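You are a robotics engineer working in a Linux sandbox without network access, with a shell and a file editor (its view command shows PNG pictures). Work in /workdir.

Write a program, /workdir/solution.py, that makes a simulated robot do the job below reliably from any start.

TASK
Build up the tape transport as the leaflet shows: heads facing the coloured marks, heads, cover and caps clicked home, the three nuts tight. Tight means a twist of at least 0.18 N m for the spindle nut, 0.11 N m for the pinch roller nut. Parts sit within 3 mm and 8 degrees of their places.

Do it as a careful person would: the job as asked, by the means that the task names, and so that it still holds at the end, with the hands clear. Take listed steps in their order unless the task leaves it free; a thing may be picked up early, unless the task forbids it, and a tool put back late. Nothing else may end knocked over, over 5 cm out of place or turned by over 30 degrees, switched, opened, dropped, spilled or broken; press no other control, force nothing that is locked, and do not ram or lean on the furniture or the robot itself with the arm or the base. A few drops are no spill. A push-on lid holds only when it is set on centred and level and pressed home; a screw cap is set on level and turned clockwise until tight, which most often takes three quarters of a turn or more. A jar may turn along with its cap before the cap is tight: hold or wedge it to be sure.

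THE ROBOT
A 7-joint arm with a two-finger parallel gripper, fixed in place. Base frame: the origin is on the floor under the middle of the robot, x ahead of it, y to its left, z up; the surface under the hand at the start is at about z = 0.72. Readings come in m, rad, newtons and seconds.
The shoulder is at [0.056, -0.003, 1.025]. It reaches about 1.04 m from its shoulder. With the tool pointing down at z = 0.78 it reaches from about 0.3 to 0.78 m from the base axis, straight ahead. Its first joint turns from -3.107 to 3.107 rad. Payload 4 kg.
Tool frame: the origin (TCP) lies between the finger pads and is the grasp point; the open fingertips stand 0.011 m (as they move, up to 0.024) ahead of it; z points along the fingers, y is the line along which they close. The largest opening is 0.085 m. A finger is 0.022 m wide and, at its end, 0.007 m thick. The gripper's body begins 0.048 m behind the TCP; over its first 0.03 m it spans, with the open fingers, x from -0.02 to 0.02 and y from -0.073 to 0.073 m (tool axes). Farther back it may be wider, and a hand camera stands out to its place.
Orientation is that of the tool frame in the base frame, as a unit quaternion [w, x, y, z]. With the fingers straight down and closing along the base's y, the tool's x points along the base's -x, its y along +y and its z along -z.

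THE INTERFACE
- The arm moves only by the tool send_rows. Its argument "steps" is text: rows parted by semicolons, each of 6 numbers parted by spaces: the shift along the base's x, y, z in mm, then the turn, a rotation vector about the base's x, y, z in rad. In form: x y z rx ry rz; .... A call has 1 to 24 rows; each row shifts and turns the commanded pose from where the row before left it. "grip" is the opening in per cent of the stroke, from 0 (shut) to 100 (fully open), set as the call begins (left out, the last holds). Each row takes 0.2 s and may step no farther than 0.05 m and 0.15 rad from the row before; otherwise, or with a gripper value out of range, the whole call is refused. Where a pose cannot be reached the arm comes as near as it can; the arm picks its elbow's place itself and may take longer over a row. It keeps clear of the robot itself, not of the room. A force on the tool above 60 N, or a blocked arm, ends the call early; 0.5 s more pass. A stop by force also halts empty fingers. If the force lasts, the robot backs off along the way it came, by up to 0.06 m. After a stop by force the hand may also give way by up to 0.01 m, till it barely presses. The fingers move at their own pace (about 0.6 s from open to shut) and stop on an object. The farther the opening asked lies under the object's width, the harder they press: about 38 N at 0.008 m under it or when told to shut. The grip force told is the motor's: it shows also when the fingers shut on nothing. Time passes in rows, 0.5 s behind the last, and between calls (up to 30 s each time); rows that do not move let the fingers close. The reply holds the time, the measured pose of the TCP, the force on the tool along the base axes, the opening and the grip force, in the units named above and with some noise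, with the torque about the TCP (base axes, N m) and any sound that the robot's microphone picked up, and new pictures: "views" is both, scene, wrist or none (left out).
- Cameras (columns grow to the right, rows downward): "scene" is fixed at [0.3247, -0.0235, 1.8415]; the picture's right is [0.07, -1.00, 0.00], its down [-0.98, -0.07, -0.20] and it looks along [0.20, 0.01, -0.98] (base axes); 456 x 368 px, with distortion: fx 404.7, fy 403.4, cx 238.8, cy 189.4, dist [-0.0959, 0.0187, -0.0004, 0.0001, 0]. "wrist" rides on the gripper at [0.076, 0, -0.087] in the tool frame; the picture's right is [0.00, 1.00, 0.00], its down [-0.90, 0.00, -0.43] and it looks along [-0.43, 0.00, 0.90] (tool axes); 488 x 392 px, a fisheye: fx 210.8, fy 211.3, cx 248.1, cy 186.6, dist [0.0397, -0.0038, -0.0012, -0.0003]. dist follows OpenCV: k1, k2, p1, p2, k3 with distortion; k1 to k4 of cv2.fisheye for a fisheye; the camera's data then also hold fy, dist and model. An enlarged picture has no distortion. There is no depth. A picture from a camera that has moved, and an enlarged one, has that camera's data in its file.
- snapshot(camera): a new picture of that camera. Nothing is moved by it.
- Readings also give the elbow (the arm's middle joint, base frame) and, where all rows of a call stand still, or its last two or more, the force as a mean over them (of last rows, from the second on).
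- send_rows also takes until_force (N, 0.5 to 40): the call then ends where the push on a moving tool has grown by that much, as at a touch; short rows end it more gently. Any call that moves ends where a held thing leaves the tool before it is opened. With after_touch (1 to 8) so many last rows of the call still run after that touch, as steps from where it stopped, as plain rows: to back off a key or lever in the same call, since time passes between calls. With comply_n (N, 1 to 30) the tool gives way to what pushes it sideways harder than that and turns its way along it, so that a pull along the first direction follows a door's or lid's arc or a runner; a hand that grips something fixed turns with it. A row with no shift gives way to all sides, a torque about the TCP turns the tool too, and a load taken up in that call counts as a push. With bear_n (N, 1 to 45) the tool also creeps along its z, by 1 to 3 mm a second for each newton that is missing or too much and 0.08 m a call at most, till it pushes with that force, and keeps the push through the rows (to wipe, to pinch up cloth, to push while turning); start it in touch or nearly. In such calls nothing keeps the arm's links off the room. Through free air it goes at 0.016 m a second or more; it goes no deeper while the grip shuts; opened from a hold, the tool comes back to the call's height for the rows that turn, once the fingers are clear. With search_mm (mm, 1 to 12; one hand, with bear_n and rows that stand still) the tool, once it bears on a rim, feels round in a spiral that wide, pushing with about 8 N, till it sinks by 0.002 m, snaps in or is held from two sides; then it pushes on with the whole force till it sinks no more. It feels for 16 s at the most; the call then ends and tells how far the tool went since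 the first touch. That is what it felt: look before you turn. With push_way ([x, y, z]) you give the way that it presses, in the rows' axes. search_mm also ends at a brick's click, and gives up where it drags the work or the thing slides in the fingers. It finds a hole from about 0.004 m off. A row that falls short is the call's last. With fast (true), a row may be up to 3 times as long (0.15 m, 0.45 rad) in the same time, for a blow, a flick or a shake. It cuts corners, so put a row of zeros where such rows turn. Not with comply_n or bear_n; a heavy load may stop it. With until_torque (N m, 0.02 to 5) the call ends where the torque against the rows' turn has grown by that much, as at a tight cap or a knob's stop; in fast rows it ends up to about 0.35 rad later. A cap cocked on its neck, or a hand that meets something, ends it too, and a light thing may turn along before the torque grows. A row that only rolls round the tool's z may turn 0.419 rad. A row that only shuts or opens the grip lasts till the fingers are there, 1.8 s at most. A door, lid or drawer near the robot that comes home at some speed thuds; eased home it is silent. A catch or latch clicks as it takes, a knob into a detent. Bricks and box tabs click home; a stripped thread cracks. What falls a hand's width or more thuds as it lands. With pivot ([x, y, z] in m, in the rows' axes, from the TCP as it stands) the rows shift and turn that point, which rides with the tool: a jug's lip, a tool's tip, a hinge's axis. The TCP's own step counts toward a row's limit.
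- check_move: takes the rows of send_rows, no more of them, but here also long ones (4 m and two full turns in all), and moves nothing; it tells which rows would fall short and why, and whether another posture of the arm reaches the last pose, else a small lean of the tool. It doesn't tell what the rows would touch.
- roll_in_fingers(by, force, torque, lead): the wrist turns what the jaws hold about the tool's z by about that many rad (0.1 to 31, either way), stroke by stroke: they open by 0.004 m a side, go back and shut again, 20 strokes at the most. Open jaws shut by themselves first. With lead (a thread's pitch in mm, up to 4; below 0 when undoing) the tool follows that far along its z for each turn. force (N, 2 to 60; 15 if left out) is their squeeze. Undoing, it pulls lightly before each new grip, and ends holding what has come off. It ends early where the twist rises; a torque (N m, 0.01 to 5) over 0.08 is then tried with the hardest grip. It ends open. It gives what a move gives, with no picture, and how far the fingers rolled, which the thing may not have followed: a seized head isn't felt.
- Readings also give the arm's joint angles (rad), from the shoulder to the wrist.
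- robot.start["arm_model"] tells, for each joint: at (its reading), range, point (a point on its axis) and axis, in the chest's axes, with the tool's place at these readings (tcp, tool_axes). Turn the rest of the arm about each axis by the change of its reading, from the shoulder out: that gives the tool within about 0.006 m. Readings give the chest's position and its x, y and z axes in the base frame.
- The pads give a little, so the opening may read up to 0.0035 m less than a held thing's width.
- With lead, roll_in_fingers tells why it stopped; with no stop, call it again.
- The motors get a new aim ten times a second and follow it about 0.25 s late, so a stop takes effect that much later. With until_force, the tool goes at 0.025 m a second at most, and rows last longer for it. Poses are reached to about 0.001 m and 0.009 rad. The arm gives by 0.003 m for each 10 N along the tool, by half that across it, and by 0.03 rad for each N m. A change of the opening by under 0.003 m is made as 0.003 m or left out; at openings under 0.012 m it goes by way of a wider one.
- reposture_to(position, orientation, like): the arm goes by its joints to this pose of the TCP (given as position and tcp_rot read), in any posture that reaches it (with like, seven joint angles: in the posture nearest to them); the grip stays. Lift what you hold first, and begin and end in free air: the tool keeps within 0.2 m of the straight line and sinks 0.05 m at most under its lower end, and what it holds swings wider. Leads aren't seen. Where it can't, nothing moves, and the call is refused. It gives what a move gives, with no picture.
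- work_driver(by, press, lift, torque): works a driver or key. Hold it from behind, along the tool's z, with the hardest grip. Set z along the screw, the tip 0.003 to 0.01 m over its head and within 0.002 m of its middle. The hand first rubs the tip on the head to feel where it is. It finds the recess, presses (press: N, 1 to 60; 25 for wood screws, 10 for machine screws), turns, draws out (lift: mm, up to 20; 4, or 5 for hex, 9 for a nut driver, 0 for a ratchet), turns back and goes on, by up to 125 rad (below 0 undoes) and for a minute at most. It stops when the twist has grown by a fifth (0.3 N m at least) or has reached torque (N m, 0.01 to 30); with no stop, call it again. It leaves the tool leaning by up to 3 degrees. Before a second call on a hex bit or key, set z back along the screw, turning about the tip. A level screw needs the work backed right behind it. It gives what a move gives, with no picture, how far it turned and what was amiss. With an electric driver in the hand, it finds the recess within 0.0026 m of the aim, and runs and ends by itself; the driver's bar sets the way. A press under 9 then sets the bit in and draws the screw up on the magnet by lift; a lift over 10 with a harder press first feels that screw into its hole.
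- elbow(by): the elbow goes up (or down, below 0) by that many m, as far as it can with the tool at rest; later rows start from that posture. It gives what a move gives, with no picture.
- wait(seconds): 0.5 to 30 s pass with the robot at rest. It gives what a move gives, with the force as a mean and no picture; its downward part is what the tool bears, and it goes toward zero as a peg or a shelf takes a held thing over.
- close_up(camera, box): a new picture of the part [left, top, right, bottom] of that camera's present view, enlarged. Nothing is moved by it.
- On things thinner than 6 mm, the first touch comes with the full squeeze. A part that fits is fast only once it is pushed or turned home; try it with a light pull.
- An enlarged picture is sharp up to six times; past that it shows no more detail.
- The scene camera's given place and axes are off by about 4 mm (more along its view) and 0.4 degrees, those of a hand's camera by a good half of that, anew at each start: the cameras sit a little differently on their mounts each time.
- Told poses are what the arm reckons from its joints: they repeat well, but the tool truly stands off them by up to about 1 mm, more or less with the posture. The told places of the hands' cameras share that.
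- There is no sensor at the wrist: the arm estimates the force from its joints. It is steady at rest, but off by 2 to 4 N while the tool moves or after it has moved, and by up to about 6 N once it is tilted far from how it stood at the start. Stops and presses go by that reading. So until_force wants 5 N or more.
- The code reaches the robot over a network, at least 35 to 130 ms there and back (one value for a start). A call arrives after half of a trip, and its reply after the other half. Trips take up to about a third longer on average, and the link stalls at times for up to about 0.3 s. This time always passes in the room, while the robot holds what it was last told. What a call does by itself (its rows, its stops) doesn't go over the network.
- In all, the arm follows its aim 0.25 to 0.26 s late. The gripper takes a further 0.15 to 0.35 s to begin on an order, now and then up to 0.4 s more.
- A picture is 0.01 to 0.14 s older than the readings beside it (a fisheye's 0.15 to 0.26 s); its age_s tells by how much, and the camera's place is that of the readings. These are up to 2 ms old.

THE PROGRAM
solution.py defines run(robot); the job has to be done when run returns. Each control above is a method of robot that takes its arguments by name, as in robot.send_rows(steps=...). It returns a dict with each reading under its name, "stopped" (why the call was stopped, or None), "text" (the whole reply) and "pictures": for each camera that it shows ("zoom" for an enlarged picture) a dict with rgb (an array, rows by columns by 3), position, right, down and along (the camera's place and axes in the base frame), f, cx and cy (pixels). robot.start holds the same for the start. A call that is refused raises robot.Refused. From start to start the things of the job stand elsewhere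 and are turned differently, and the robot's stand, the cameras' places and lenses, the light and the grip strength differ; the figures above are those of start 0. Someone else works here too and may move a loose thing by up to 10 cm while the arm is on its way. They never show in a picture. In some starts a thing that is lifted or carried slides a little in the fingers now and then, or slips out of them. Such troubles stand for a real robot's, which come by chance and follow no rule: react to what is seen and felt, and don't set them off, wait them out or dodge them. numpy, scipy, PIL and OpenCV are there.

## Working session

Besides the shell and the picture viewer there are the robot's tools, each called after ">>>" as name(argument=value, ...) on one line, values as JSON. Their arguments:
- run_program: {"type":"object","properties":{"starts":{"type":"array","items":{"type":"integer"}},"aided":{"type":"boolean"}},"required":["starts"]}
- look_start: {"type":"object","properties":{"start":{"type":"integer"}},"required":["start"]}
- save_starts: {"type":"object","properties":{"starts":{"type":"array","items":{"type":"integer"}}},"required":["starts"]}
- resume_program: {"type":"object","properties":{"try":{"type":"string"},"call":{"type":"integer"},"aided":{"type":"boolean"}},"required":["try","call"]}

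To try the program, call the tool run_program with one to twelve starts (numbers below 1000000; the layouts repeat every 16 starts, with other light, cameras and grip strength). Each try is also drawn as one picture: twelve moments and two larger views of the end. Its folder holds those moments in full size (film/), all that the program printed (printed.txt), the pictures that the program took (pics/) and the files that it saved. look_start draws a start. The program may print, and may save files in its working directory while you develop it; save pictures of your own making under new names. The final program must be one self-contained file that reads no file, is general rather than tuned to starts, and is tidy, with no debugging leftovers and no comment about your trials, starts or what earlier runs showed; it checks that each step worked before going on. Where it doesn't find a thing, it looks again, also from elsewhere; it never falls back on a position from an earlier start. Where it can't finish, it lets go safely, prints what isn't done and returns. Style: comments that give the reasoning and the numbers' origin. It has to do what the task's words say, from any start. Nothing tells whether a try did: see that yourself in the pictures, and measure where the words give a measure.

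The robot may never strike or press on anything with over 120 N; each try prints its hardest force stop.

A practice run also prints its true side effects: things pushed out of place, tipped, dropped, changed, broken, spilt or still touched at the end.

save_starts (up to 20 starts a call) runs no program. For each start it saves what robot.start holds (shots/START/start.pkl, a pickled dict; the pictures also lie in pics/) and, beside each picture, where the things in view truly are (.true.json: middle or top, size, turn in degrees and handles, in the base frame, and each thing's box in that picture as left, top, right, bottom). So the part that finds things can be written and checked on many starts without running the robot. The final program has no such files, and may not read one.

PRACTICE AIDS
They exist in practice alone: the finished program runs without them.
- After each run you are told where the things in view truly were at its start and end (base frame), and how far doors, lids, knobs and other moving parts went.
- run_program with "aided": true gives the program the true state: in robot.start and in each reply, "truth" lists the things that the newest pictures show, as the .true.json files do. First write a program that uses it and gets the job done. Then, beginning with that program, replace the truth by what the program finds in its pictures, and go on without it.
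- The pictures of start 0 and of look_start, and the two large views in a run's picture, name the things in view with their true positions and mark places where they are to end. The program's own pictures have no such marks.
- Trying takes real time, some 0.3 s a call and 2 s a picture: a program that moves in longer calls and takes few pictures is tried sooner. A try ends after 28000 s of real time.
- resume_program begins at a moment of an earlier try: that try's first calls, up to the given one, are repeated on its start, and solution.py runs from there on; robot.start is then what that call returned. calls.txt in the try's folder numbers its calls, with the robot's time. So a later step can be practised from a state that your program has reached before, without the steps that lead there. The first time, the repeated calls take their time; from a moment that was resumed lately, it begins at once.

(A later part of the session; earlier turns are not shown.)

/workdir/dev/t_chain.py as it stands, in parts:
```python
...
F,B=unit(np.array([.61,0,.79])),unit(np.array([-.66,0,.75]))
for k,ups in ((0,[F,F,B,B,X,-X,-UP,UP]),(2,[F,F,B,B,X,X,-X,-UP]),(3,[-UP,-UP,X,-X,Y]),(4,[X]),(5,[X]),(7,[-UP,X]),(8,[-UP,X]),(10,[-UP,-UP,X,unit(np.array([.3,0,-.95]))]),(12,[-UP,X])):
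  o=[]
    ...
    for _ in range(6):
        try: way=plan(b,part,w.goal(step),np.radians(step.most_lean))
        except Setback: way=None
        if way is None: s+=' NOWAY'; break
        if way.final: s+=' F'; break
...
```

```bash
cd /workdir/dev; cat head.txt m_geom.py m_kinds.py m_model.py
```

```text
"""Builds up the tape transport in the leaflet's order.

Everything is measured with the hand's camera, by fitting known outlines to enlarged pictures: first the deck and the
camera's own mount, then each part just before it is taken, and again in the fingers over its place. A part that can't
be taken as it has to be fitted is put down on the deck's plate and taken anew. Fitting goes by feel and by the clicks.
"""
import collections
import functools
import itertools

import cv2
import numpy as np
from scipy import sparse
from scipy.spatial import cKDTree
from scipy.spatial.transform import Rotation
import collections
import copy
import functools
import itertools

import numpy as np
import cv2
from scipy.spatial.transform import Rotation

MM = 0.001
UP = np.array([0.0, 0.0, 1.0])


# ---------------------------------------------------------------- geometry

def turn(vector):
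    return Rotation.from_rotvec(vector).as_matrix()


def turn_vector(matrix):
    return Rotation.from_matrix(matrix).as_rotvec()


def unit(v):
    return v / np.maximum(np.linalg.norm(v, axis=-1, keepdims=True), 1e-12)


def angle(a, b):
    return float(np.arccos(np.clip(unit(a) @ unit(b), -1, 1)))


def swing(a, b):
    """The least turn that takes direction a to direction b."""
    axis = np.cross(a, b)
    if np.linalg.norm(axis) < 1e-9:
        axis = np.cross(a, np.roll(a, 1) + [0.1, 0.2, 0.3])
    return turn(unit(axis) * angle(a, b))


class Pose:
    """A rigid placement: points go by R, then by p."""

    def __init__(self, R=np.eye(3), p=(0, 0, 0)):
        self.R, self.p = np.array(R, float), np.array(p, float)

    def __mul__(self, other):
        return Pose(self.R @ other.R, self(other.p))

    def __call__(self, points):
        return np.asarray(points) @ self.R.T + self.p

    def inverse(self):
        return Pose(self.R.T, -self.R.T @ self.p)

    def shifted(self, by):
        return Pose(self.R, self.p + by)

    def nudged(self, step):
        """Shifted by step[:3] and turned about its own origin by step[3:]."""
        return Pose(turn(step[3:]) @ self.R, self.p + step[:3])

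    @property
    def z(self):
        return self.R[:, 2]


class Shape:
    """A thing as convex solids, which hide what is behind them, and the edges that show in a picture.

    It is described in mm and kept in m. Edges are sampled every `step` mm.
    """

    def __init__(self, step=2.0):
        self.step = step
        self.points, self.tangents = np.zeros((0, 3)), np.zeros((0, 3))
        self.solids = []      # each: outward normals, offsets
        self.bounds = []      # each solid's least and greatest corner
        self.barrels = []     # x, y, radius, z from, z to: their outline depends on the view

    def add(self, points, tangents):
        self.points = np.vstack([self.points, points * MM])
        self.tangents = np.vstack([self.tangents, np.broadcast_to(tangents, points.shape)])

    def line(self, a, b):
        a, b = np.array(a, float), np.array(b, float)
        n = max(1, int(np.linalg.norm(b - a) / self.step + 0.23))
        self.add(a + np.outer((np.arange(n) + 0.5) / n, b - a), unit(b - a))

    def loop(self, corners):
        for a, b in zip(corners, np.roll(corners, 1, 0)):
            self.line(a, b)

    def rect(self, x0, x1, y0, y1, z):
        self.loop([(x0, y0, z), (x1, y0, z), (x1, y1, z), (x0, y1, z)])

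    def ring(self, r, z, x=0, y=0):
        a = np.linspace(0, 2 * np.pi, max(8, int(2 * np.pi * r / self.step)), endpoint=False)
        self.add(np.c_[x + r * np.cos(a), y + r * np.sin(a), z + 0 * a], np.c_[-np.sin(a), np.cos(a), 0 * a])

    def prism(self, outline, z0, z1):
        """A solid without edges over a convex, anticlockwise outline."""
        outline = np.array(outline, float)
        side = unit(np.roll(outline, -1, 0) - outline)
        normals = np.vstack([np.c_[side[:, 1], -side[:, 0], 0 * side[:, 0]], UP, -UP])
        offsets = np.r_[np.sum(normals[:-2, :2] * outline, 1), z1, -z0]
        self.solids.append((normals, offsets * MM))
        self.bounds.append((np.r_[outline.min(0), z0] * MM, np.r_[outline.max(0), z1] * MM))

    def block(self, x0, x1, y0, y1, z0, z1):
        self.prism([(x0, y0), (x1, y0), (x1, y1), (x0, y1)], z0, z1)

    def box(self, x0, x1, y0, y1, z0, z1):
        self.block(x0, x1, y0, y1, z0, z1)
        self.rect(x0, x1, y0, y1, z0)
        self.rect(x0, x1, y0, y1, z1)
        for x in (x0, x1):
            for y in (y0, y1):
                self.line((x, y, z0), (x, y, z1))

    def barrel(self, r, z0, z1, x=0, y=0, rings=(0, 1)):
        """An upright cylinder; rings tells which of its ends (0 lower, 1 upper) show as edges."""
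        a = np.linspace(0, 2 * np.pi, 16, endpoint=False)
        self.prism(np.c_[x + r * np.cos(a), y + r * np.sin(a)], z0, z1)
        self.barrels.append(np.array([x, y, r, z0, z1]) * MM)
        for end in rings:
            self.ring(r, (z0, z1)[end], x, y)

    def edges(self, eye):
        """All edge points and tangents for an eye at this place in the shape's frame."""
        points, tangents = [self.points], [self.tangents]
        for x, y, r, z0, z1 in self.barrels:
            n = max(1, int((z1 - z0) / (self.step * MM) + 0.23))
            z = z0 + (z1 - z0) * (np.arange(n) + 0.5) / n
            bearing = np.arctan2(eye[1] - y, eye[0] - x)
            half = np.arccos(min(1.0, r / max(np.hypot(eye[0] - x, eye[1] - y), 1e-9)))
            for a in (bearing - half, bearing + half):
                points.append(np.c_[x + r * np.cos(a) + 0 * z, y + r * np.sin(a) + 0 * z, z])
                tangents.append(np.tile(UP, (n, 1)))
        return np.vstack(points), np.vstack(tangents)

    def hides(self, points, eye, grow=-0.12 * MM):
        """Which of the points have one of the solids, grown by this much, between them and the eye."""
        hidden = np.zeros(len(points), bool)
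        for normals, offsets in self.solids:
            here = points @ normals.T - offsets - grow
            rate = (normals @ eye - offsets - grow) - here
            at = -here / np.where(np.abs(rate) < 1e-12, 1e-12, rate)
            enter = np.where(rate < 0, at, 0).max(1)
            leave = np.where(rate >= 0, at, 1).min(1)
            hidden |= np.maximum(enter, 0) < np.minimum(leave, 1)
        return hidden

    def gaps(self, centres, radii, limit):
        """For each solid, its least gap to each set of balls (3, balls, sets), up to the limit; too small off a corner."""
        least = np.full((len(self.solids), centres.shape[2]), limit)
        lowest, highest = (centres - radii[:, None]).min(1), (centres + radii[:, None]).max(1)
        for row, (normals, offsets), (low, high) in zip(least, self.solids, self.bounds):
            sets = np.flatnonzero(np.all((lowest < high[:, None] + limit) & (highest > low[:, None] - limit), 0))
            if not len(sets):
                continue
            points = centres[..., sets]
            rough = np.linalg.norm(points - np.clip(points, low[:, None, None], high[:, None, None]), axis=0)
            near = rough - radii[:, None] < limit
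            distance = (normals @ points[:, near] - offsets[:, None]).max(0)
            rough[near] = np.where(distance > 0, np.maximum(distance, rough[near]), distance)
            row[sets] = np.minimum((rough - radii[:, None]).min(0), limit)
        return least

    def gap(self, centres, radii):
        return self.gaps(centres.T[..., None], radii, 0.04).min()
from m_bench import *
from scipy import sparse


# ---------------------------------------------------------------- the loose parts
# Each part's frame is that of its fitted state: z up, origin in the middle of its underside, front towards -x.

def directions(count):
    """Directions spread evenly over the sphere."""
    z = 1 - (2 * np.arange(count) + 1) / count
    a = np.arange(count) * np.pi * (3 - 5 ** 0.5)
    return np.c_[np.sqrt(1 - z * z) * np.cos(a), np.sqrt(1 - z * z) * np.sin(a), z]


SIGHTS = directions(400)
X, Y = np.eye(3)[:2]


def circle(r, z, n=10):
    a = np.linspace(0, 2 * np.pi, n, endpoint=False)
    return np.c_[r * np.cos(a), r * np.sin(a), z + 0 * a]


def lattice(xs, ys, zs):
    return np.stack(np.meshgrid(xs, ys, zs, indexing="ij"), -1).reshape(-1, 3)


def spun(ups, count):
    """Orientations that have one of these part directions upward, each in so many turns about the vertical."""
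    return np.array([turn(UP * yaw) @ swing(up, UP) for up in ups for yaw in np.arange(count) * 2 * np.pi / count])


class Kind:
    """A kind of part: its shape, points on its painted faces, the directions that can point up when it lies flat,
    and the orientations to try for it in a picture: the usual ones, and groups of others. A reversible one may be fitted
    either way up."""

    def __init__(self, shape, paint, rests, resting, askew, reversible=False):
        self.shape, self.paint, self.rests = shape, np.vstack(paint) * MM, rests
        self.resting, self.askew, self.reversible = resting, askew, reversible
        self.middle = (shape.points.min(0) + shape.points.max(0)) / 2
        self.radius = np.linalg.norm(shape.points - self.middle, axis=1).max()
        self.sketches = None

    def flipped(self, pose):
        R = pose.R @ turn(X * np.pi)
        return Pose(R, pose(self.middle) - R @ self.middle)

    def sketch(self, sights):
        """For each direction to an eye (part's frame), 72 of the edge points that show, from the middle, and their tangents."""
        if self.sketches is None:
            self.sketches = []
            for sight in SIGHTS:
                eye = self.middle + 0.25 * sight
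                points, tangents = self.shape.edges(eye)
                seen = np.flatnonzero(~self.shape.hides(points, eye) & (np.abs(tangents @ sight) < 0.95))
                seen = seen[np.linspace(0, len(seen) - 1, 72).astype(int)]
                self.sketches.append((points[seen] - self.middle, tangents[seen]))
            self.sketches = np.array(self.sketches, np.float32)
        return self.sketches[np.argmax(sights @ SIGHTS.T, 1)].transpose(1, 0, 2, 3)


def round_kind(shape, paint, faces_alike=False, reversible=False):
    tilts = np.array([swing(UP, up) for up in directions(330) if up[2] > -0.05 or not faces_alike])
    return Kind(shape, paint, [UP, -UP], spun([UP], 1), [tilts], reversible)


def head_kind():
    s = Shape(1.5)
    s.box(-7.9, 10.8, -8.8, 8.8, 0.3, 21.7)
    s.box(-2.65, 2.65, -5.75, 5.75, -6.8, 0.3)
    arc = [(-11.9 + 2.4 * t * t, -8.4 * t) for t in np.linspace(-1, 1, 7)]
    s.prism([(-7.9, 8.4), *arc, (-7.9, -8.4)], 0.4, 21.5)
    for z in (0.4, 21.5):
        for a, b in zip(arc[:-1], arc[1:]):
            s.line((*a, z), (*b, z))
    for end in (arc[0], arc[-1]):
        s.line((*end, 0.4), (*end, 21.5))
    paint = [lattice((-5, 1.5, 8), (-9, 9), (4, 11, 18)), lattice((11.2,), (-5, 0, 5), (4, 11, 18)),
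             lattice((-5, 1.5, 8), (-5, 0, 5), (22.2,)), lattice((-5.5, 7), (-5, 0, 5), (-0.2,))]
    askew = np.vstack([spun([UP, -UP, X, -X], 36), spun(directions(150), 22)])
    return Kind(s, paint, [Y, -Y, -X, -UP], spun([Y, -Y], 36), [askew])


def cover_kind():
    s = Shape(3)
    s.block(-19, 19, -58, 58, 18, 29)
    s.block(15, 19, -58, 58, 0, 18)
    s.rect(-19, 19, -58, 58, 28.6)
    s.rect(-13.9, -8.8, -50, 50, 29)
    for x, z in (-19, 18), (-15, 18), (15, 0), (19, 0):
        s.line((x, -44, z), (x, 44, z))
    for side in (-1, 1):
        for legs in (-19, -8), (8, 19):
            s.block(*legs, *sorted((side * 44, side * 58)), 0, 18)
            s.rect(*legs, *sorted((side * 44, side * 58)), 0)
        for x, y, top in (-19, 58, 26), (19, 58, 26), (-19, 44, 18), (-8, 58, 26), (8, 58, 26), (-8, 44, 18), (8, 44, 18):
            s.line((x, side * y, 0), (x, side * y, top))
        s.barrel(7.2, 0, 18, 0, side * 50.5, rings=(0,))
        s.ring(4.4, 0, 0, side * 50.5)
    paint = [lattice((-3, 6, 14), np.linspace(-50, 50, 5), (29.2,)), lattice((-19.2, 19.2), np.linspace(-50, 50, 5), (23,))]
    # Leaning on the deck's edge, 40 mm high, its length slopes by up to 0.4 rad; it can roll to any angle about that.
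    rests, leans = [UP, -UP, X, -X], lattice((-0.4, -0.2, 0, 0.2, 0.4), (-0.5, -0.25, 0, 0.25, 0.5), 0)
    return Kind(s, paint, rests, spun([UP], 72), [spun([turn(b * Y) @ unit(up + a * Y) for a, b, _ in leans], 60) for up in rests])


def guide_roller_kind():
    s = Shape(1.5)
    s.barrel(12.5, 0, 3)
    s.barrel(11, 3, 13, rings=())
    s.barrel(12.5, 13, 16)
    for z in (0, 16):
        s.ring(4.0, z)
    return round_kind(s, [circle(8.5, -0.2), circle(8.5, 16.2), circle(11.2, 8)], faces_alike=True, reversible=True)


def pinch_roller_kind():
    s = Shape(1.5)
    s.barrel(17, 0.7, 14.8)
    for z in (0, 15.7):
        s.ring(8, z)
        s.ring(4.35, z)
    return round_kind(s, [circle(12.5, 0.5), circle(12.5, 15), circle(17.2, 8)], faces_alike=True, reversible=True)


def nut_kind(radius, bore):
    """Only a faint chamfer tells a nut's underside from its top, but only from that side does it take the thread."""
    s = Shape(1.5)
    s.barrel(radius, 0, 13, rings=())
    for z in (0, 13):
        s.ring(radius - 0.4, z)
        s.ring(bore, z)
    paint = [circle(0.65 * radius, -0.2), circle(0.65 * radius, 13.2), circle(radius + 0.2, 6.5, 20)]
    return round_kind(s, paint, faces_alike=True)


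def cap_kind():
    s = Shape(1.5)
    s.barrel(9, 0, 10.3)
    s.barrel(7.5, 10.3, 12, rings=(1,))
    s.ring(3.3, 0)
    return round_kind(s, [circle(6.5, -0.2), circle(4, 12.2), circle(9.2, 5)])


def reel_table_kind():
    s = Shape(2)
    s.barrel(27, 0, 10)
    s.ring(26.25, 10.6)
    s.ring(14.75, 10.6)
    s.barrel(13, 10, 16, rings=(1,))
    for z in (0, 16):
        s.ring(4.3, z)
    return round_kind(s, [circle(20.5, 10.7, 16)])


HEAD, COVER, GUIDE_ROLLER, PINCH_ROLLER = head_kind(), cover_kind(), guide_roller_kind(), pinch_roller_kind()
PINCH_NUT, SPINDLE_NUT, CAP, REEL_TABLE = nut_kind(11.5, 3.5), nut_kind(14, 4.35), cap_kind(), reel_table_kind()

# Each part's kind, and its tone as close pictures show it against the deck's plate, which takes out the light's colour.
# A tone is three logs: red over green, yellow over blue, brightness.
LOOKS = {"erase head": (HEAD, (0.85, 0.65, -0.1)), "record head": (HEAD, (0.28, 1.3, 0.0)),
         "play head": (HEAD, (-0.36, 0.38, -0.15)), "head cover": (COVER, (0.15, 0.22, -0.55)),
         "pinch roller": (PINCH_ROLLER, (0.2, 0.25, -0.9)), "guide roller": (GUIDE_ROLLER, (0.09, 0.18, 0.4)),
         "pinch roller nut": (PINCH_NUT, (0.32, 1.05, -0.1)), "roller cap": (CAP, (-0.3, -0.65, -0.05)),
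         "reel table": (REEL_TABLE, (0.1, 0.17, -0.9)), "spindle nut": (SPINDLE_NUT, (0.24, 0.34, -0.75))}


class Part:
    def __init__(self, name, pose, score=0.0):
        self.name, self.kind, self.pose, self.score = name, LOOKS[name][0], pose, score
        self.inspected = self.fitted = False

    @property
    def middle(self):
        return self.pose(self.kind.middle)
from m_view import *


# ---------------------------------------------------------------- the kit
# All sizes are in mm and were measured by fitting these outlines to close pictures.
# Deck frame: origin in the middle of its plate, x from the coloured marks to the reels, z up.

BLOCK_TOP = 8.0
SLOTS = {"erase head": (-56, 52), "record head": (-56, 22), "play head": (-56, -8)}
COVER_PLACE = (-56, 22)
GUIDE_POSTS = [(-50, 124), (-36, -126)]
PINCH_POST = (-74, -70)
SPINDLES = [(52, 82), (52, -82)]
COLLAR_TOP = 4.0
GUIDE_TOP, PINCH_TOP, SPINDLE_TOP, PIN_TOP = 27.5, 29.0, 31.0, 22.0
BOARD_LEVEL, DESK_LEVEL = -40.0, -52.0
DESK_NEAR, DESK_FAR, DESK_LEFT = -368, 423, 446
HOLDER = (98, 132, -346, -200)


def deck_shape():
    s = Shape(2.5)
    s.block(-105, 105, -150, 150, BOARD_LEVEL, 0)
    s.rect(22.8, 37.2, -18.15, 18.15, 0)
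    for side in (-1, 1):
        s.block(-107, 107, *sorted((side * 150, side * 160)), BOARD_LEVEL, 1)
        s.line((-105, side * 150.1, 0.9), (105, side * 150.1, 0.9))
        s.barrel(3, BLOCK_TOP, PIN_TOP - 1, -56, 22 + side * 50.5, rings=())
        s.ring(1.9, PIN_TOP, -56, 22 + side * 50.5)
    s.block(-76, -36, -36, 80, 0, BLOCK_TOP)
    s.rect(-76, -36, -36, 80, BLOCK_TOP)
    for x, y in SLOTS.values():
        s.rect(x - 3.25, x + 3.25, y - 6.25, y + 6.25, BLOCK_TOP)
        s.rect(-88.13, -79.87, y - 12.2, y + 12.2, 0)
    for x, y in SPINDLES:
        s.ring(40.1, 0, x, y)
    posts = [(at, 8, 3, GUIDE_TOP) for at in GUIDE_POSTS] + [(at, 12, 4, SPINDLE_TOP) for at in SPINDLES]
    for at, collar, radius, top in posts + [(PINCH_POST, 9, 3, PINCH_TOP), ((-51, -70), 6, 3, 19.5)]:
        s.barrel(collar - 0.07, 0, 2.8, *at, rings=(0,))
        s.barrel(radius, 2.8, top - 1, *at, rings=())
        s.ring(radius - 1.05, top, *at)
    return s


def board_shape():
    """The work board with its slotted head rest, in the deck's frame."""
    s = Shape(6)
    s.block(-120, 200, -380, 380, DESK_LEVEL, BOARD_LEVEL)
    s.rect(-120, 200, -380, 380, BOARD_LEVEL)
    s.block(*HOLDER, BOARD_LEVEL, BOARD_LEVEL + 10)
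    s.rect(*HOLDER, BOARD_LEVEL + 10)
    return s


def ground(x, y):
    """The level of the plate, the board or the desk at these places (deck frame, m)."""
    def within(x0, x1, y0, y1):
        return (x > x0 * MM) & (x < x1 * MM) & (y > y0 * MM) & (y < y1 * MM)

    areas = [within(-76, -36, -36, 80), within(-106, 106, -160, 160), within(*HOLDER), within(-120, 200, -380, 380)]
    return MM * np.select(areas, [BLOCK_TOP, 0, BOARD_LEVEL + 10, BOARD_LEVEL], DESK_LEVEL)


def slab(*sides):
    s = Shape(8)
    s.box(*sides)
    return s


DECK, BOARD = deck_shape(), board_shape()
DESK = slab(-900, 900, -1500, 1500, DESK_LEVEL - 50, DESK_LEVEL)
# A wall runs along the desk's far edge, and a shelf unit stands at its left edge.
WALL, SHELVES = slab(DESK_FAR, 600, -1500, 1500, DESK_LEVEL, 400), slab(220, 600, 454, 900, -300, 128)
LEAFLET = slab(0, 60, -205, 205, 0, 320)
LEAFLET_ON_DECK = Pose(turn([0, np.radians(35), 0]), np.array([220, 0, DESK_LEVEL]) * MM)


# ---------------------------------------------------------------- the hand
# Its sizes are the told ones; the finger links and the housings behind them are read off pictures, rounded outward.

STROKE = 0.085
TIPS, TIP_CORNERS = slice(42), [28, 29, 40, 41]      # which of hand_balls make up the fingertips, and their outer corners


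def tip_ahead(opening):
    """How far the fingertips stand ahead of the TCP: they swing on a link of 57.5 mm, 11 mm ahead when open."""
    return np.sqrt(0.0575 ** 2 - (opening / 2 - 0.0057) ** 2) - 0.033


def hand_balls(opening):
    """The hand as balls in the tool frame (x, y, z, radius), fine at the fingertips and coarse behind."""
    half, tip = opening / 2 / MM, tip_ahead(opening) / MM
    balls = []

    def bar(xs, a, b, radius, n):
        for x in xs:
            for y, z in np.linspace(a, b, n):
                balls.extend([(x, y, z, radius), (x, -y, z, radius)])

    for y in (half + 1, half + 4, half + 7):
        bar(np.linspace(-10, 10, 7), (y, tip - 1), (y, tip - 1), 1, 1)
    bar((-9, -3, 3, 9), (half + 2, tip - 4), (half + 2, tip - 36), 2, 9)
    bar((-9, -3, 3, 9), (half + 6, tip - 4), (half + 6, tip - 36), 2, 9)
    bar((-3, 3), (half + 8, tip - 22), (half + 25.5, tip - 51), 6, 6)
    bar((-13, 0, 13), (half + 7.5, tip - 44.5), (13.2, -77.5), 7, 7)
    knuckle = 0.8 * (1 - opening / STROKE)
    outer = (30.6 + 31.5 * np.cos(knuckle) + 4.1 * np.sin(knuckle), -83.5 + 31.5 * np.sin(knuckle) - 4.1 * np.cos(knuckle))
    bar((-7, 7), (half + 25.5, tip - 51), outer, 8, 6)
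    bar((0,), (20, -88), (45, -85), 20, 2)
    balls += [(0, 0, z, 45) for z in range(-115, -320, -25)]
    # The hand camera on its bracket, and the housing on the wrist above it.
    bar((82,), (10, -102), (10, -102), 22, 1)
    bar((55,), (8, -118), (8, -118), 18, 1)
    bar((66,), (22, -168), (22, -168), 28, 1)
    bar((-44,), (8, -98), (8, -118), 22, 2)
    return np.array(balls) * MM


def finger_shape(opening):
    """What the fingers hide from the hand's camera, in the tool frame."""
    s, half, tip = Shape(), opening / 2 / MM, tip_ahead(opening) / MM
    for side in (-1, 1):
        s.block(-11, 11, *sorted((side * (half + 0.5), side * (half + 8))), tip - 37.5, tip)
        s.block(-9, 9, *sorted((side * (half + 8), side * (half + 32))), tip - 60, tip - 15)
        s.block(-20, 20, *sorted((side * min(half, 0.6 * half + 5), side * 73)), tip - 55, tip - 39)
        s.block(-20, 20, *sorted((side * 5, side * 73)), -85, tip - 55)
    s.block(-38, 38, -45, 45, -150, -66)
    return s
```

```bash
cd /workdir/dev; sed -e 's/for k,ups in ((0,\[F,F,B,B,X,-X,-UP,UP\]),/for k,ups in (/' -e 's/        try: way=plan/        t0=time.process_time()\n        try: way=plan/' -e "s/        if way is None: s+=' NOWAY'; break/        print('   ',step.name,s,round(time.process_time()-t0,1),flush=True)\n        if way is None: s+=' NOWAY'; break/" t_chain.py > t_chain2.py; timeout 400 python t_chain2.py 1 2>&1 | tail -40
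```

```text
    play head [0.6, 0.0, 0.8] 2.0
    play head [0.6, 0.0, 0.8] 1.9
    play head [0.6, 0.0, 0.8]>[0.6, 0.0, 0.8](47) 1.6
    play head [0.6, 0.0, 0.8]>[0.6, 0.0, 0.8](47)>X(50) 1.6
    play head [0.6, 0.0, 0.8]>[0.6, 0.0, 0.8](47)>X(50)>Y(57) 0.5
    play head [0.6, 0.0, 0.8]>[0.6, 0.0, 0.8](47)>X(50)>Y(57)>Y(8) 0.0
    play head [-0.7, 0.0, 0.8] 2.7
    play head [-0.7, 0.0, 0.8]>[-0.7, 0.0, 0.8](49) 1.5
    play head [-0.7, 0.0, 0.8]>[-0.7, 0.0, 0.8](49)>x(50) 1.6
    play head [-0.7, 0.0, 0.8]>[-0.7, 0.0, 0.8](49)>x(50)>y(53) 0.5
    play head [-0.7, 0.0, 0.8]>[-0.7, 0.0, 0.8](49)>x(50)>y(53)>y(7) 0.0
    play head [-0.7, 0.0, 0.8] 1.9
    play head [-0.7, 0.0, 0.8]>[-0.7, 0.0, 0.8](49) 1.6
    play head [-0.7, 0.0, 0.8]>[-0.7, 0.0, 0.8](49)>x(50) 1.5
    play head [-0.7, 0.0, 0.8]>[-0.7, 0.0, 0.8](49)>x(50)>y(53) 0.5
    play head [-0.7, 0.0, 0.8]>[-0.7, 0.0, 0.8](49)>x(50)>y(53)>y(7) 0.0
    play head X 2.0
    play head X>X(48) 1.7
    play head X>X(48)>Y(53) 0.5
    play head X>X(48)>Y(53)>Y(8) 0.0
    play head X 2.3
    play head X>X(48) 1.6
    play head X>X(48)>Y(53) 0.5
    play head X>X(48)>Y(53)>Y(8) 0.0
```

```bash
cd /workdir/dev; cat m_work.py
```

```text
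from m_plan import *


# ---------------------------------------------------------------- taking, carrying and fitting

# The leaflet's steps. Levels are those of the part's underside over the plate (mm): where it ends up, and where it would
# stand on the rim if it missed. The hand may lean by so many degrees, so long as the push doesn't turn the part in the
# fingers. A nut has its thread's pitch (mm) and the twist that the task calls tight (N m).
Step = collections.namedtuple("Step", "name place seat rim most_lean clicks pitch tight", defaults=(False, 0, 0))
ROLLER_TOP = COLLAR_TOP + 16

JOB = ([Step(name, at, BLOCK_TOP, BLOCK_TOP + 6.9, 42, True) for name, at in SLOTS.items()]
       + [Step("head cover", COVER_PLACE, BLOCK_TOP, PIN_TOP, 20, True),
          Step("pinch roller", PINCH_POST, COLLAR_TOP, PINCH_TOP, 20)]
       + [Step("guide roller", at, COLLAR_TOP, GUIDE_TOP, 20) for at in GUIDE_POSTS]
       + [Step("pinch roller nut", PINCH_POST, ROLLER_TOP, PINCH_TOP, 10, pitch=1.0, tight=0.11)]
       + [Step("roller cap", at, ROLLER_TOP, GUIDE_TOP, 10, True) for at in GUIDE_POSTS]
       + [Step("reel table", at, COLLAR_TOP, SPINDLE_TOP, 20) for at in SPINDLES]
       + [Step("spindle nut", at, ROLLER_TOP, SPINDLE_TOP, 10, pitch=1.25, tight=0.18) for at in SPINDLES])

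FREE_TURNS = 6          # a nut set on its post rests on the thread's start, this many turns above its seat
TOUCH = 8               # N; the arm's force reading wanders by up to 4 N as it moves
STAND_OFF = 0.03        # m; keeps the fingertips over the highest part


class Worker:
    def __init__(self, robot):
        self.robot, self.bench = robot, Bench(robot)
        self.arm, self.finder = self.bench.arm, Finder(self.bench)
        self.part = None      # the part last gripped, while its whereabouts depend on the hand
        self.held = None      # its pose in the tool frame
        self.shunned = []     # grasps that have failed in this step
        self.missed = []      # places where a last look before gripping didn't find the part

    def goal(self, step):
        return self.bench.deck * Pose(p=np.array([*step.place, step.seat]) * MM)

    def sighted(self, part, pose):
        """Looks from where the hand is for the part at this pose: the share of its outline that shows, and how far off it is."""
        kind, middle = part.kind, pose(part.kind.middle)
        view = self.bench.look(middle, kind.radius + 0.012)
        view.screens += self.bench.obstacles(but=part)[2:]
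        seen = refine(kind.shape, pose, [view], FINE, (0.001, 0.02))
        # One view tells little along its line of sight.
        off, sight = seen(kind.middle) - middle, unit(middle - view.camera.p)
        return evidence(kind, seen, [view])[1], off - sight * (off @ sight)

    # -- taking

    def take(self, part, way):
        bench, arm = self.bench, self.arm
        grasp = way.met * way.hold
        bench.travel(grasp.shifted(-STAND_OFF * grasp.z), way.width + way.spread, rest=2)
        share, off = self.sighted(part, part.pose)
        if share < 0.3:
            if all(np.linalg.norm(part.middle - place) > 3 * MM for place in self.missed):
                self.missed.append(part.middle)
                raise Setback(f"the {part.name} isn't where it was")
            off = np.zeros(3)      # found at the same place once more, so it just shows badly from here
        grasp = grasp.shifted(off)
        self.shunned.append(grasp)
        arm.settle(grasp.shifted(-STAND_OFF * grasp.z))
        if arm.follow([grasp], 0.005, until_force=TOUCH + 1) and (grasp.p - arm.pose.p) @ grasp.z > 2 * MM:
            raise Setback(f"the fingers met something on their way to the {part.name}")
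        arm.settle(grasp, tries=1)
        arm.rest(1, grip=0)
        # The pads give, so the opening reads up to 3.5 mm under the width.
        if not -4 * MM < arm.opening - way.width < 2 * MM:
            arm.rest(1, grip=max(arm.opening + LET_GO, way.width + way.spread))
            raise Setback(f"what the fingers shut on hasn't the width of the {part.name}")
        self.shunned.pop()
        self.part, self.held = part, arm.pose.inverse() * way.met.shifted(off)
        self.held.p[1] = way.hold.inverse().p[1]
        if arm.follow([arm.pose.shifted(UP * STAND_OFF)], 0.008):
            raise Setback(f"the {part.name} didn't come up")

    def drag(self, part):
        """Draws a hemmed-in part into the open, under the shut fingertips."""
        arm = self.arm
        on_top, pull = dragging(self.bench, part)
        self.bench.travel(on_top.shifted(UP * 0.015), 0, rest=2)
        arm.follow([on_top.shifted(-UP * 0.005)], 0.004, until_force=TOUCH - 2)
        self.bear(6, 4)
        arm.rows([np.r_[pull, 0, 0, 0] / 10] * 10, bear_n=6, push_way=[0, 0, -1])
        arm.follow([arm.pose.shifted(UP * STAND_OFF)], 0.01)
        # It may have come along all the way or not at all.
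        part.pose = part.pose.shifted(pull / 2)

    def load(self):
        points = self.held(self.part.kind.shape.points[::4])
        return np.c_[points, np.full(len(points), 2 * MM)]

    def measure_hold(self):
        """Fits the held part in the tool frame. It can slide and pivot in the pads' plane, so fits start from all over that."""
        kind, before = self.part.kind, self.held
        view = self.bench.look(self.arm.pose(before(kind.middle)), kind.radius + 0.015)
        view.camera, view.screens = view.tool.inverse() * view.camera, [(view.screens[0][0], Pose())]
        fits = []
        for x, z, tilt in lattice((-4, -2, 0, 2, 4), (0, 4), (-0.2, 0, 0.2)):
            R = turn(Y * tilt) @ before.R
            pose = Pose(R, before(kind.middle) + np.array([x, 0, z]) * MM - R @ kind.middle)
            pose = refine(kind.shape, pose, [view], FINE, (0.002, 0.0005, 0.0007, 0.03, 0.07, 0.03))
            length, share = evidence(kind, pose, [view])
            moved = np.linalg.norm(pose(kind.middle) - before(kind.middle)) + 0.015 * angle(pose.z, before.z)
            fits.append((length * np.exp(-moved / 0.04), share, pose))
        _, share, pose = max(fits, key=lambda fit: fit[0])
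        # Bevels make a part look farther off than it is, by 0.8 mm and a head by 2.5 mm. Its distance is poorly seen in
        # any case, so it counts in full only where the part has plainly slid.
        moved, sight = pose(kind.middle) - before(kind.middle), unit(before(kind.middle) - view.camera.p)
        farther = moved @ sight
        if np.linalg.norm(moved - farther * sight) < 2 * MM:
            bias, weight = (2.5, 0.3) if kind is HEAD else (0.8, 0.3 if kind is COVER else 0.7)
            pose = pose.shifted(sight * (weight * (farther - bias * MM) - farther))
        self.held = pose
        if kind is HEAD and back_to_front(self.part.name, pose, view, self.bench.white):
            raise Setback(f"the {self.part.name} is held back to front")
        return share

    def hover(self, target):
        """Brings the held part over its target, clear of all on the deck, and gives the target as the arm reckons here.

        That reckoning is off by up to a millimetre, which varies with the posture, so the deck is measured anew.
        """
        bench, part = self.bench, self.part
        lowest = target(part.kind.shape.points)[:, 2].min() - bench.deck.p[2]
        bench.travel(target.shifted(UP * (0.04 - lowest)) * self.held.inverse(), load=self.load(), but=part, rest=3)
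        share = self.measure_hold()
        view = bench.look(target.p, 0.075)
        view.screens += [(other.kind.shape, view.tool * self.held if other is part else other.pose) for other in bench.parts]
        here = refine(DECK, bench.deck, [view], FINE, (0.001, 0.001, 0.0004, 0.001, 0.001, 0.002))
        return here * bench.deck.inverse() * target, share

    def let_go(self):
        arm = self.arm
        arm.rest(1, grip=arm.opening + LET_GO + MM)
        self.held = None
        arm.follow([arm.pose.shifted(-STAND_OFF * arm.pose.z)], 0.01, rest=2)

    def park(self, target):
        """Puts the held part down on the plate, to be measured and taken anew."""
        arm, part = self.arm, self.part
        self.hover(target)
        down = (target * self.held.inverse()).shifted(-UP * 0.004)
        arm.follow([down.shifted(UP * 0.02)], 0.01)
        arm.follow([down], 0.004, until_force=TOUCH - 2)
        self.check_hold()
        self.let_go()
        part.pose, self.part = target, None

    def check_hold(self):
        if self.arm.opening < 0.01:
            raise Setback(f"the {self.part.name} slipped out of the fingers")

    # -- fitting

    def bear(self, force, rows=8, **options):
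        self.arm.rest(rows, bear_n=force, push_way=[0, 0, -1], **options)

    def clicked(self):
        return "snap" in self.arm.heard or "click" in self.arm.heard

    def insert(self, step, target):
        """Lowers the held part onto its post or into its slot, and tells whether it went in."""
        arm = self.arm
        target, share = self.hover(target)
        seated = target * self.held.inverse()
        if share < 0.35 or not self.usable(seated, step):
            raise Setback(f"the {step.name} has shifted too far in the fingers")

        def height():
            return (arm.pose.p - seated.p)[2] / MM - FREE_TURNS * step.pitch

        arm.settle(Pose(seated.R, np.r_[seated.p[:2], arm.pose.p[2]]))
        arm.heard = ""
        arm.follow([seated.shifted(-UP * 0.003)], 0.004, until_force=TOUCH)
        self.check_hold()
        touched, depth = height(), step.rim - step.seat
        if not step.clicks:
            if touched > 1.5:
                self.bear(10, 2, search_mm=4)
            self.check_hold()
            if step.pitch and height() < -FREE_TURNS * step.pitch / 2:
                self.held = self.part.kind.flipped(self.held)
                raise Setback(f"the {step.name} slides past its thread, so it is upside down")
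            return height() < 2.5
        # A head that has found its slot sinks 2 mm at 15 N, and feeling round would cock it. A cap that has missed its
        # post would tip over in the fingers at that force, so it is felt in at once.
        if self.part.kind is not CAP or touched < depth / 2:
            self.bear(15)
        if not self.clicked() and height() > max(depth / 2, touched - 1.2):
            self.bear(15 if self.part.kind is CAP else 20, 2, search_mm=4)
        if not self.clicked() and height() < max(depth / 2, touched - 1.2):
            self.bear(23)      # beyond this the part slides in the fingers
        left = height()
        self.bear(6, 5)
        self.check_hold()
        if self.clicked():
            return left < depth - 1
        return left < depth / 2 and self.measure_hold() > 0.3 and angle((arm.pose * self.held).z, UP) < 0.15

    def usable(self, seated, step):
        """Whether the hand can be at this pose, now that the hold has been measured."""
        gap = self.bench.clearance(hand_balls(self.arm.opening + LET_GO), seated.shifted(UP * FREE_TURNS * step.pitch * MM),
                                   self.bench.obstacles(but=self.part))
        return gap > 0 and np.linalg.norm(turn_vector(seated.R @ self.arm.pose.R.T)) < 0.3

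    def upright(self, tips, opening, roll):
        """The tool pointing straight down with its fingertips at a place and its last joint at this angle."""
        return Pose(facing(np.arctan2(tips[1], tips[0]) + np.pi + roll), tips + UP * tip_ahead(opening))

    def press(self, part):
        """Presses a part home with the shut fingertips, which can push harder than a grip holds; a long part at its ends too."""
        arm, top = self.arm, part.kind.shape.points[:, 2].max()
        for y in (0, 0.04, -0.04) if part.kind is COVER else (0,):
            on_top = self.upright(part.pose([0, y, top]), 0, 0)
            self.bench.travel(on_top.shifted(UP * 0.015), 0)
            arm.follow([on_top.shifted(-UP * 0.003)], 0.004, until_force=TOUCH)
            self.bear(36, 10)
            home = (arm.pose.p - on_top.p)[2] < 1.2 * MM
            self.bear(6, 5)
            arm.follow([on_top.shifted(UP * 0.02)], 0.01)
            if self.clicked():
                return True
        return home

    def tighten(self, step, part):
        """Runs a nut down and tightens it to 1.6 times what is asked, as the twist is only estimated from the joints."""
        arm, bench = self.arm, self.bench
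        width, seat = 2 * part.kind.shape.barrels[0][2], self.goal(step).p[2]
        left = max(0.0, part.pose.p[2] - seat)
        # The fingertips grip the upper 9 mm of the nut. A stroke takes the last joint back by 2.6 rad.
        seated = self.upright(np.r_[part.pose.p[:2], seat + 0.004], width, 1.3)
        bench.travel(seated.shifted(UP * (left + 0.02)), width + SPREAD, rest=2)
        seated = seated.shifted(self.sighted(part, part.pose)[1] * [1, 1, 0])
        if arm.follow([seated.shifted(UP * left)], 0.004, until_force=TOUCH + 1):
            return False
        stops = 0
        for _ in range(8):
            arm.settle(Pose(swing(arm.pose.z, -UP) @ arm.pose.R, seated.p + UP * left), tries=2)
            reply = arm.call("roll_in_fingers", by=16, lead=step.pitch, torque=1.6 * step.tight)
            left = max(0.0, left - reply["fingers rolled"] / (2 * np.pi) * step.pitch * MM)
            # Tight is when the twist is reached again with hardly any more turning.
            stops = stops + 1 if "torque asked for" in (reply["stopped"] or "") else 0
            if stops > 1 and reply["fingers rolled"] < 0.3:
                break
        part.pose = Pose(part.pose.R, np.r_[part.pose.p[:2], seat])
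        arm.follow([arm.pose.shifted(UP * STAND_OFF)], 0.01, rest=2)
        return stops > 1

    def sits(self, part):
        share, off = self.sighted(part, part.pose)
        return share > 0.3 and np.linalg.norm(off) < 2.2 * MM

    def fit(self, step, target):
        arm, part = self.arm, self.part
        for _ in range(3):
            if self.insert(step, target):
                break
            arm.follow([arm.pose.shifted(UP * 0.02)], 0.005)
        else:
            raise Setback(f"the {step.name} doesn't go in")
        self.let_go()
        part.pose, self.part = target.shifted(UP * FREE_TURNS * step.pitch * MM), None
        if not self.sits(part):
            raise Setback(f"the {step.name} doesn't sit in its place")

    def secure(self, step, part):
        if step.clicks and not self.clicked() and not self.press(part):
            raise Setback(f"the {step.name} doesn't click home")
        if step.pitch and not (self.tighten(step, part) and self.sits(part)):
            raise Setback(f"the {step.name} doesn't come tight on its seat")
        part.fitted = True

    def in_place(self, step, part):
        """Whether a part that has been measured from close by is on its post or in its slot, the right way round."""
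        goal, kind = self.goal(step), part.kind
        off = part.middle - goal(kind.middle)
        turned = min(np.linalg.norm(turn_vector(pose.R @ goal.R.T)) for pose in alike(kind, part.pose, kind.reversible))
        return np.linalg.norm(off[:2]) < 2 * MM and off[2] < (3 + FREE_TURNS * step.pitch) * MM and turned < 0.13

    # -- the job

    def recover(self):
        """Frees the hand after a setback. A part that is still held is put down on the plate as it is."""
        arm, bench, part = self.arm, self.bench, self.part
        if part and arm.opening > 0.01:
            now = arm.pose * self.held
            for x, y in PARKING:
                place = bench.deck(np.array([x, y, 0]) * MM)
                if all(np.linalg.norm((other.middle - place)[:2]) > 0.035 for other in bench.parts if other is not part):
                    break
            target = now.shifted(place - np.r_[now(part.kind.middle)[:2], now(part.kind.shape.points)[:, 2].min()])
            arm.follow([arm.pose.shifted(UP * STAND_OFF)], 0.005)
            try:
                return self.park(target)
            except Setback:
                if arm.opening > 0.01:
                    raise
        if part:
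            bench.parts.remove(part)
            self.finder.lost = arm.pose(UP * tip_ahead(0)), part.middle
        self.part = self.held = None
        arm.follow([arm.pose.shifted(-STAND_OFF * arm.pose.z)], 0.01)

    def do(self, step):
        """Carries out one step; each round takes the part one move further, or recovers from what went wrong."""
        self.shunned, self.arm.heard, troubled, second_looks = [], "", False, 0
        for _ in range(14):
            try:
                if troubled:
                    self.recover()
                troubled = True
                part = self.finder.locate(step.name, self.goal(step)(LOOKS[step.name][0].middle))
                if part is None:
                    raise GivenUp(f"the {step.name} is nowhere in sight")
                if second_looks < 2 and self.in_place(step, part):
                    second_looks += 1
                    return self.secure(step, part)
                way = plan(self.bench, part, self.goal(step), np.radians(step.most_lean), self.shunned)
                if way is None:
                    self.drag(part)
                else:
                    self.take(part, way)
                    if way.final:
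                        self.fit(step, way.target)
                        return self.secure(step, part)
                    self.park(way.target)
                troubled = False
            except Setback as setback:
                print(f"{setback}; trying again")
        raise GivenUp(f"the {step.name} couldn't be fitted")

    def prepare(self):
        for _ in range(3):
            try:
                self.bench.find_deck()
                return self.finder.survey()
            except Setback as setback:
                print(f"{setback}; trying again")
        raise GivenUp("the deck couldn't be measured")

    def missing(self):
        """The fitted parts that a last look doesn't find in their places. The heads are hidden by the cover."""
        amiss = []
        for part in self.bench.parts:
            if part.fitted and part.kind is not HEAD:
                self.bench.look_from(part.middle, np.array([-0.05, 0, 0.2]), 0.05)
                if not self.sits(part):
                    amiss.append(part.name)
        return amiss

    def withdraw(self):
        """Puts down whatever is held and lifts the hand clear."""
        try:
            if self.part:
                self.recover()
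        except Setback:
            # It can't be carried to the plate, so it is lowered onto what is under it.
            self.arm.follow([self.arm.pose.shifted(-UP * 0.15)], 0.005, until_force=TOUCH)
            self.let_go()
        self.arm.follow([self.arm.pose.shifted(UP * 0.1)], rest=2)


def run(robot):
    worker, left = Worker(robot), list(JOB)
    try:
        worker.prepare()
        while left:
            worker.do(left[0])
            left.pop(0)
        amiss = worker.missing()
        print(f"Not seen in place at the end: {', '.join(amiss)}" if amiss else "The tape transport is built up.")
    except (GivenUp, Setback) as reason:
        print(f"Stopped, as {reason}. Not done: {', '.join(step.name for step in left) or 'the last look'}.")
    worker.withdraw()
```

```bash
cd /workdir/dev; pgrep -af python; timeout 400 python -X faulthandler t_chain2.py 1 > /tmp/o.txt 2>&1; echo rc $?; tail -20 /tmp/o.txt; cat drv.py
```

```text
rc 137
    play head [0.6, 0.0, 0.8]>[0.6, 0.0, 0.8](47)>X(50)>Y(57) 0.5
    play head [0.6, 0.0, 0.8]>[0.6, 0.0, 0.8](47)>X(50)>Y(57)>Y(8) 0.0
    play head [-0.7, 0.0, 0.8] 2.7
    play head [-0.7, 0.0, 0.8]>[-0.7, 0.0, 0.8](49) 1.4
    play head [-0.7, 0.0, 0.8]>[-0.7, 0.0, 0.8](49)>x(50) 1.6
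    play head [-0.7, 0.0, 0.8]>[-0.7, 0.0, 0.8](49)>x(50)>y(53) 0.6
    play head [-0.7, 0.0, 0.8]>[-0.7, 0.0, 0.8](49)>x(50)>y(53)>y(7) 0.0
    play head [-0.7, 0.0, 0.8] 1.8
    play head [-0.7, 0.0, 0.8]>[-0.7, 0.0, 0.8](49) 1.5
    play head [-0.7, 0.0, 0.8]>[-0.7, 0.0, 0.8](49)>x(50) 1.5
    play head [-0.7, 0.0, 0.8]>[-0.7, 0.0, 0.8](49)>x(50)>y(53) 0.5
    play head [-0.7, 0.0, 0.8]>[-0.7, 0.0, 0.8](49)>x(50)>y(53)>y(7) 0.0
    play head X 2.1
    play head X>X(48) 1.8
    play head X>X(48)>Y(53) 0.5
    play head X>X(48)>Y(53)>Y(8) 0.0
    play head X 2.2
    play head X>X(48) 1.7
    play head X>X(48)>Y(53) 0.4
    play head X>X(48)>Y(53)>Y(8) 0.0
"""dev helpers: checkpoints, truth comparison, pictures"""
import pickle,sys,traceback
from m_work import *
import m_kinds
from tap import Tap,SKIP
from measure import draw
KINDS={k:v for k,v in vars(m_kinds).items() if isinstance(v,Kind)}
class P(pickle.Pickler):
    def persistent_id(s,o):
        if isinstance(o,Tap): return 'robot'
        if isinstance(o,Kind): return [k for k,v in KINDS.items() if v is o][0]
def ck(w,*more):
    r=w.robot; P(open(f'ck_{r.n}.pkl','wb')).dump((r.n,w,more)); r.say('CHECKPOINT',r.n)
def restore(robot,fn):
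    class U(pickle.Unpickler):
        def persistent_load(s,k): return robot if k=='robot' else KINDS[k]
    robot.n,w,more=U(open('/workdir/runs/'+fn,'rb')).load(); return w,more
def dk(w,p): return (w.bench.deck.inverse()(p)*1000).round(1).tolist()
def truth(w,name,near):
    T=[t for t in w.robot.truth or [] if t['name']==name]
    if not T: return None
    t=min(T,key=lambda t:np.linalg.norm(np.array(t['centre'])-near))
    return f"true-est {((np.array(t['centre'])-near)*1000).round(1).tolist()} yaw {t.get('yaw')} tilt {t.get('tilt')} z {t.get('foot_top_z')}"+''.join(f' {k}={v}' for k,v in t.items() if k not in('name','centre','size','yaw','tilt','foot_top_z','box'))
def pic(w,tag,view,shape=None,pose=None):
    cv2.imwrite(f'{w.robot.n:04d}_{tag}.png',draw(view,shape,pose))

def said(arm): return ' | '.join(l for l in arm.reply['text'].split('\n') if l.split(':')[0] not in SKIP)[:150]
import m_work,m_find,time
def wrap(cls,name,after,before=None):
    f=getattr(cls,name)
    def g(s,*a,**k):
        x=before(s,*a) if before else None
        o=f(s,*a,**k); after(s,o,x,*a); return o
    setattr(cls,name,g)
def r1(v,k=1000): return np.round(np.array(v)*k,1).tolist()
W=[None]
def instrument():
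    def a_loc(f,p,_,*a): w=W[0]; p and w.robot.say('=====',p.name,dk(w,p.middle),'up',p.pose.R[2].round(2),round(p.score,2),truth(w,p.name,p.middle))
    wrap(Finder,'locate',a_loc)
    def b_take(w,part,way): g=way.met*way.hold; w.robot.say(f'plan w{way.width*1000:.0f} sp{way.spread*1000:.0f} final={way.final} cost {way.cost:.1f} lean {np.degrees(angle(g.z,-UP)):.0f}/{np.degrees(angle(way.hold.z,-UP)):.0f}',r1(way.hold.p))
    wrap(Worker,'take',lambda *a:0,b_take)
    def b_look(b,*a): return 0
    def a_look(b,v,*a): b.lastview=copy.copy(v); b.lastview.screens=list(v.screens)
    wrap(Bench,'look',a_look)
    def a_sight(w,o,_,part,pose): w.robot.say('sighted',part.name,round(o[0],2),r1(o[1]),truth(w,part.name,pose(part.kind.middle))); pic(w,'sight',w.bench.lastview,part.kind.shape,pose)
    wrap(Worker,'sighted',a_sight)
    def a_hold(w,o,h0):
        K=w.part.kind; v=w.bench.lastview
        w.robot.say('held',round(o,2),'tool',r1(w.held(K.middle)-h0(K.middle)),turn_vector(w.held.R@h0.R.T).round(2),'world',r1(v.tool.R@(w.held(K.middle)-h0(K.middle))),truth(w,w.part.name,v.tool(w.held(K.middle))))
        pic(w,'held',v,K.shape,v.tool*w.held); v.tensors={}; pickle.dump((w.part.name,v,h0,w.held,[t for t in w.robot.truth or [] if t['name']==w.part.name]),open(f'held_{w.robot.n}.pkl','wb'))
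    wrap(Worker,'measure_hold',a_hold,lambda w:w.held)
    def a_hov(w,o,_,t): w.seated=o[0]*w.held.inverse(); w.robot.say('local',r1(o[0].p-t.p))
    wrap(Worker,'hover',a_hov)
    def st(w): return r1(w.arm.pose.p-getattr(w,"seated",Pose()).p)
    wrap(Worker,'bear',lambda w,o,x,f,*a:w.robot.say('bear',f,x,'->',st(w),w.arm.force.round(0),said(w.arm)[:110]),lambda w,*a:st(w))
    wrap(Worker,'insert',lambda w,o,*a:w.robot.say('insert',o,st(w)))
    wrap(Worker,'drag',lambda w,o,x,p:w.robot.say('DRAGGED',p.name))
    wrap(Worker,'press',lambda w,o,*a:w.robot.say('PRESS',o))
    wrap(Worker,'recover',lambda w,o,x:w.robot.say('RECOVERED',w.finder.lost and dk(w,w.finder.lost[0])),lambda w:w.robot.say('SETBACK',sys.exc_info()[1],'|',said(w.arm)))
def job(robot,steps=None,fn=None,nuts=True):
    r=Tap(robot); instrument()
    if not nuts: Worker.tighten=lambda *a:True; f=Worker.sits; Worker.sits=lambda w,p,raised=None:f(w,p,raised or 0) if raised is not None else True
    if fn: w,(k0,)=restore(r,fn); W[0]=w; w.arm.note(robot.start)
    else:
        w=W[0]=Worker(r); k0=0; w.bench.find_deck(); w.finder.survey()
        r.say('survey',[(p.name,round(float(p.score),2)) for p in w.bench.parts],len(w.finder.doubtful))
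    for k,step in enumerate(JOB):
        if k<k0 or (steps and k not in steps): continue
        w.bench.lastview=None; ck(w,k); w.do(step)
    r.say('DONE',round(time.time()-r.t0)); return w

def full(robot):
    """the real top level, with logging"""
    r=Tap(robot); instrument()
    def a_init(w,*a): W[0]=w
    wrap(Worker,'__init__',a_init)
    wrap(Worker,'prepare',lambda w,*a:r.say('survey',[(p.name,round(float(p.score),2)) for p in w.bench.parts],len(w.finder.doubtful)))
    def b_do(w,step): w.bench.lastview=None; ck(w,[i for i,s in enumerate(JOB) if s is step][0])
    wrap(Worker,'do',lambda *a:0,b_do)
    import builtins
    def pr(*a): r.say('PRINT',*a); builtins.print(*a)
    m_work.print=pr
    m_work.run(r); r.say('DONE',round(time.time()-r.t0),'cpu',round(time.process_time()))bash: 11219 Killed                     timeout 400 python -X faulthandler t_chain2.py 1 > /tmp/o.txt 2>&1
```

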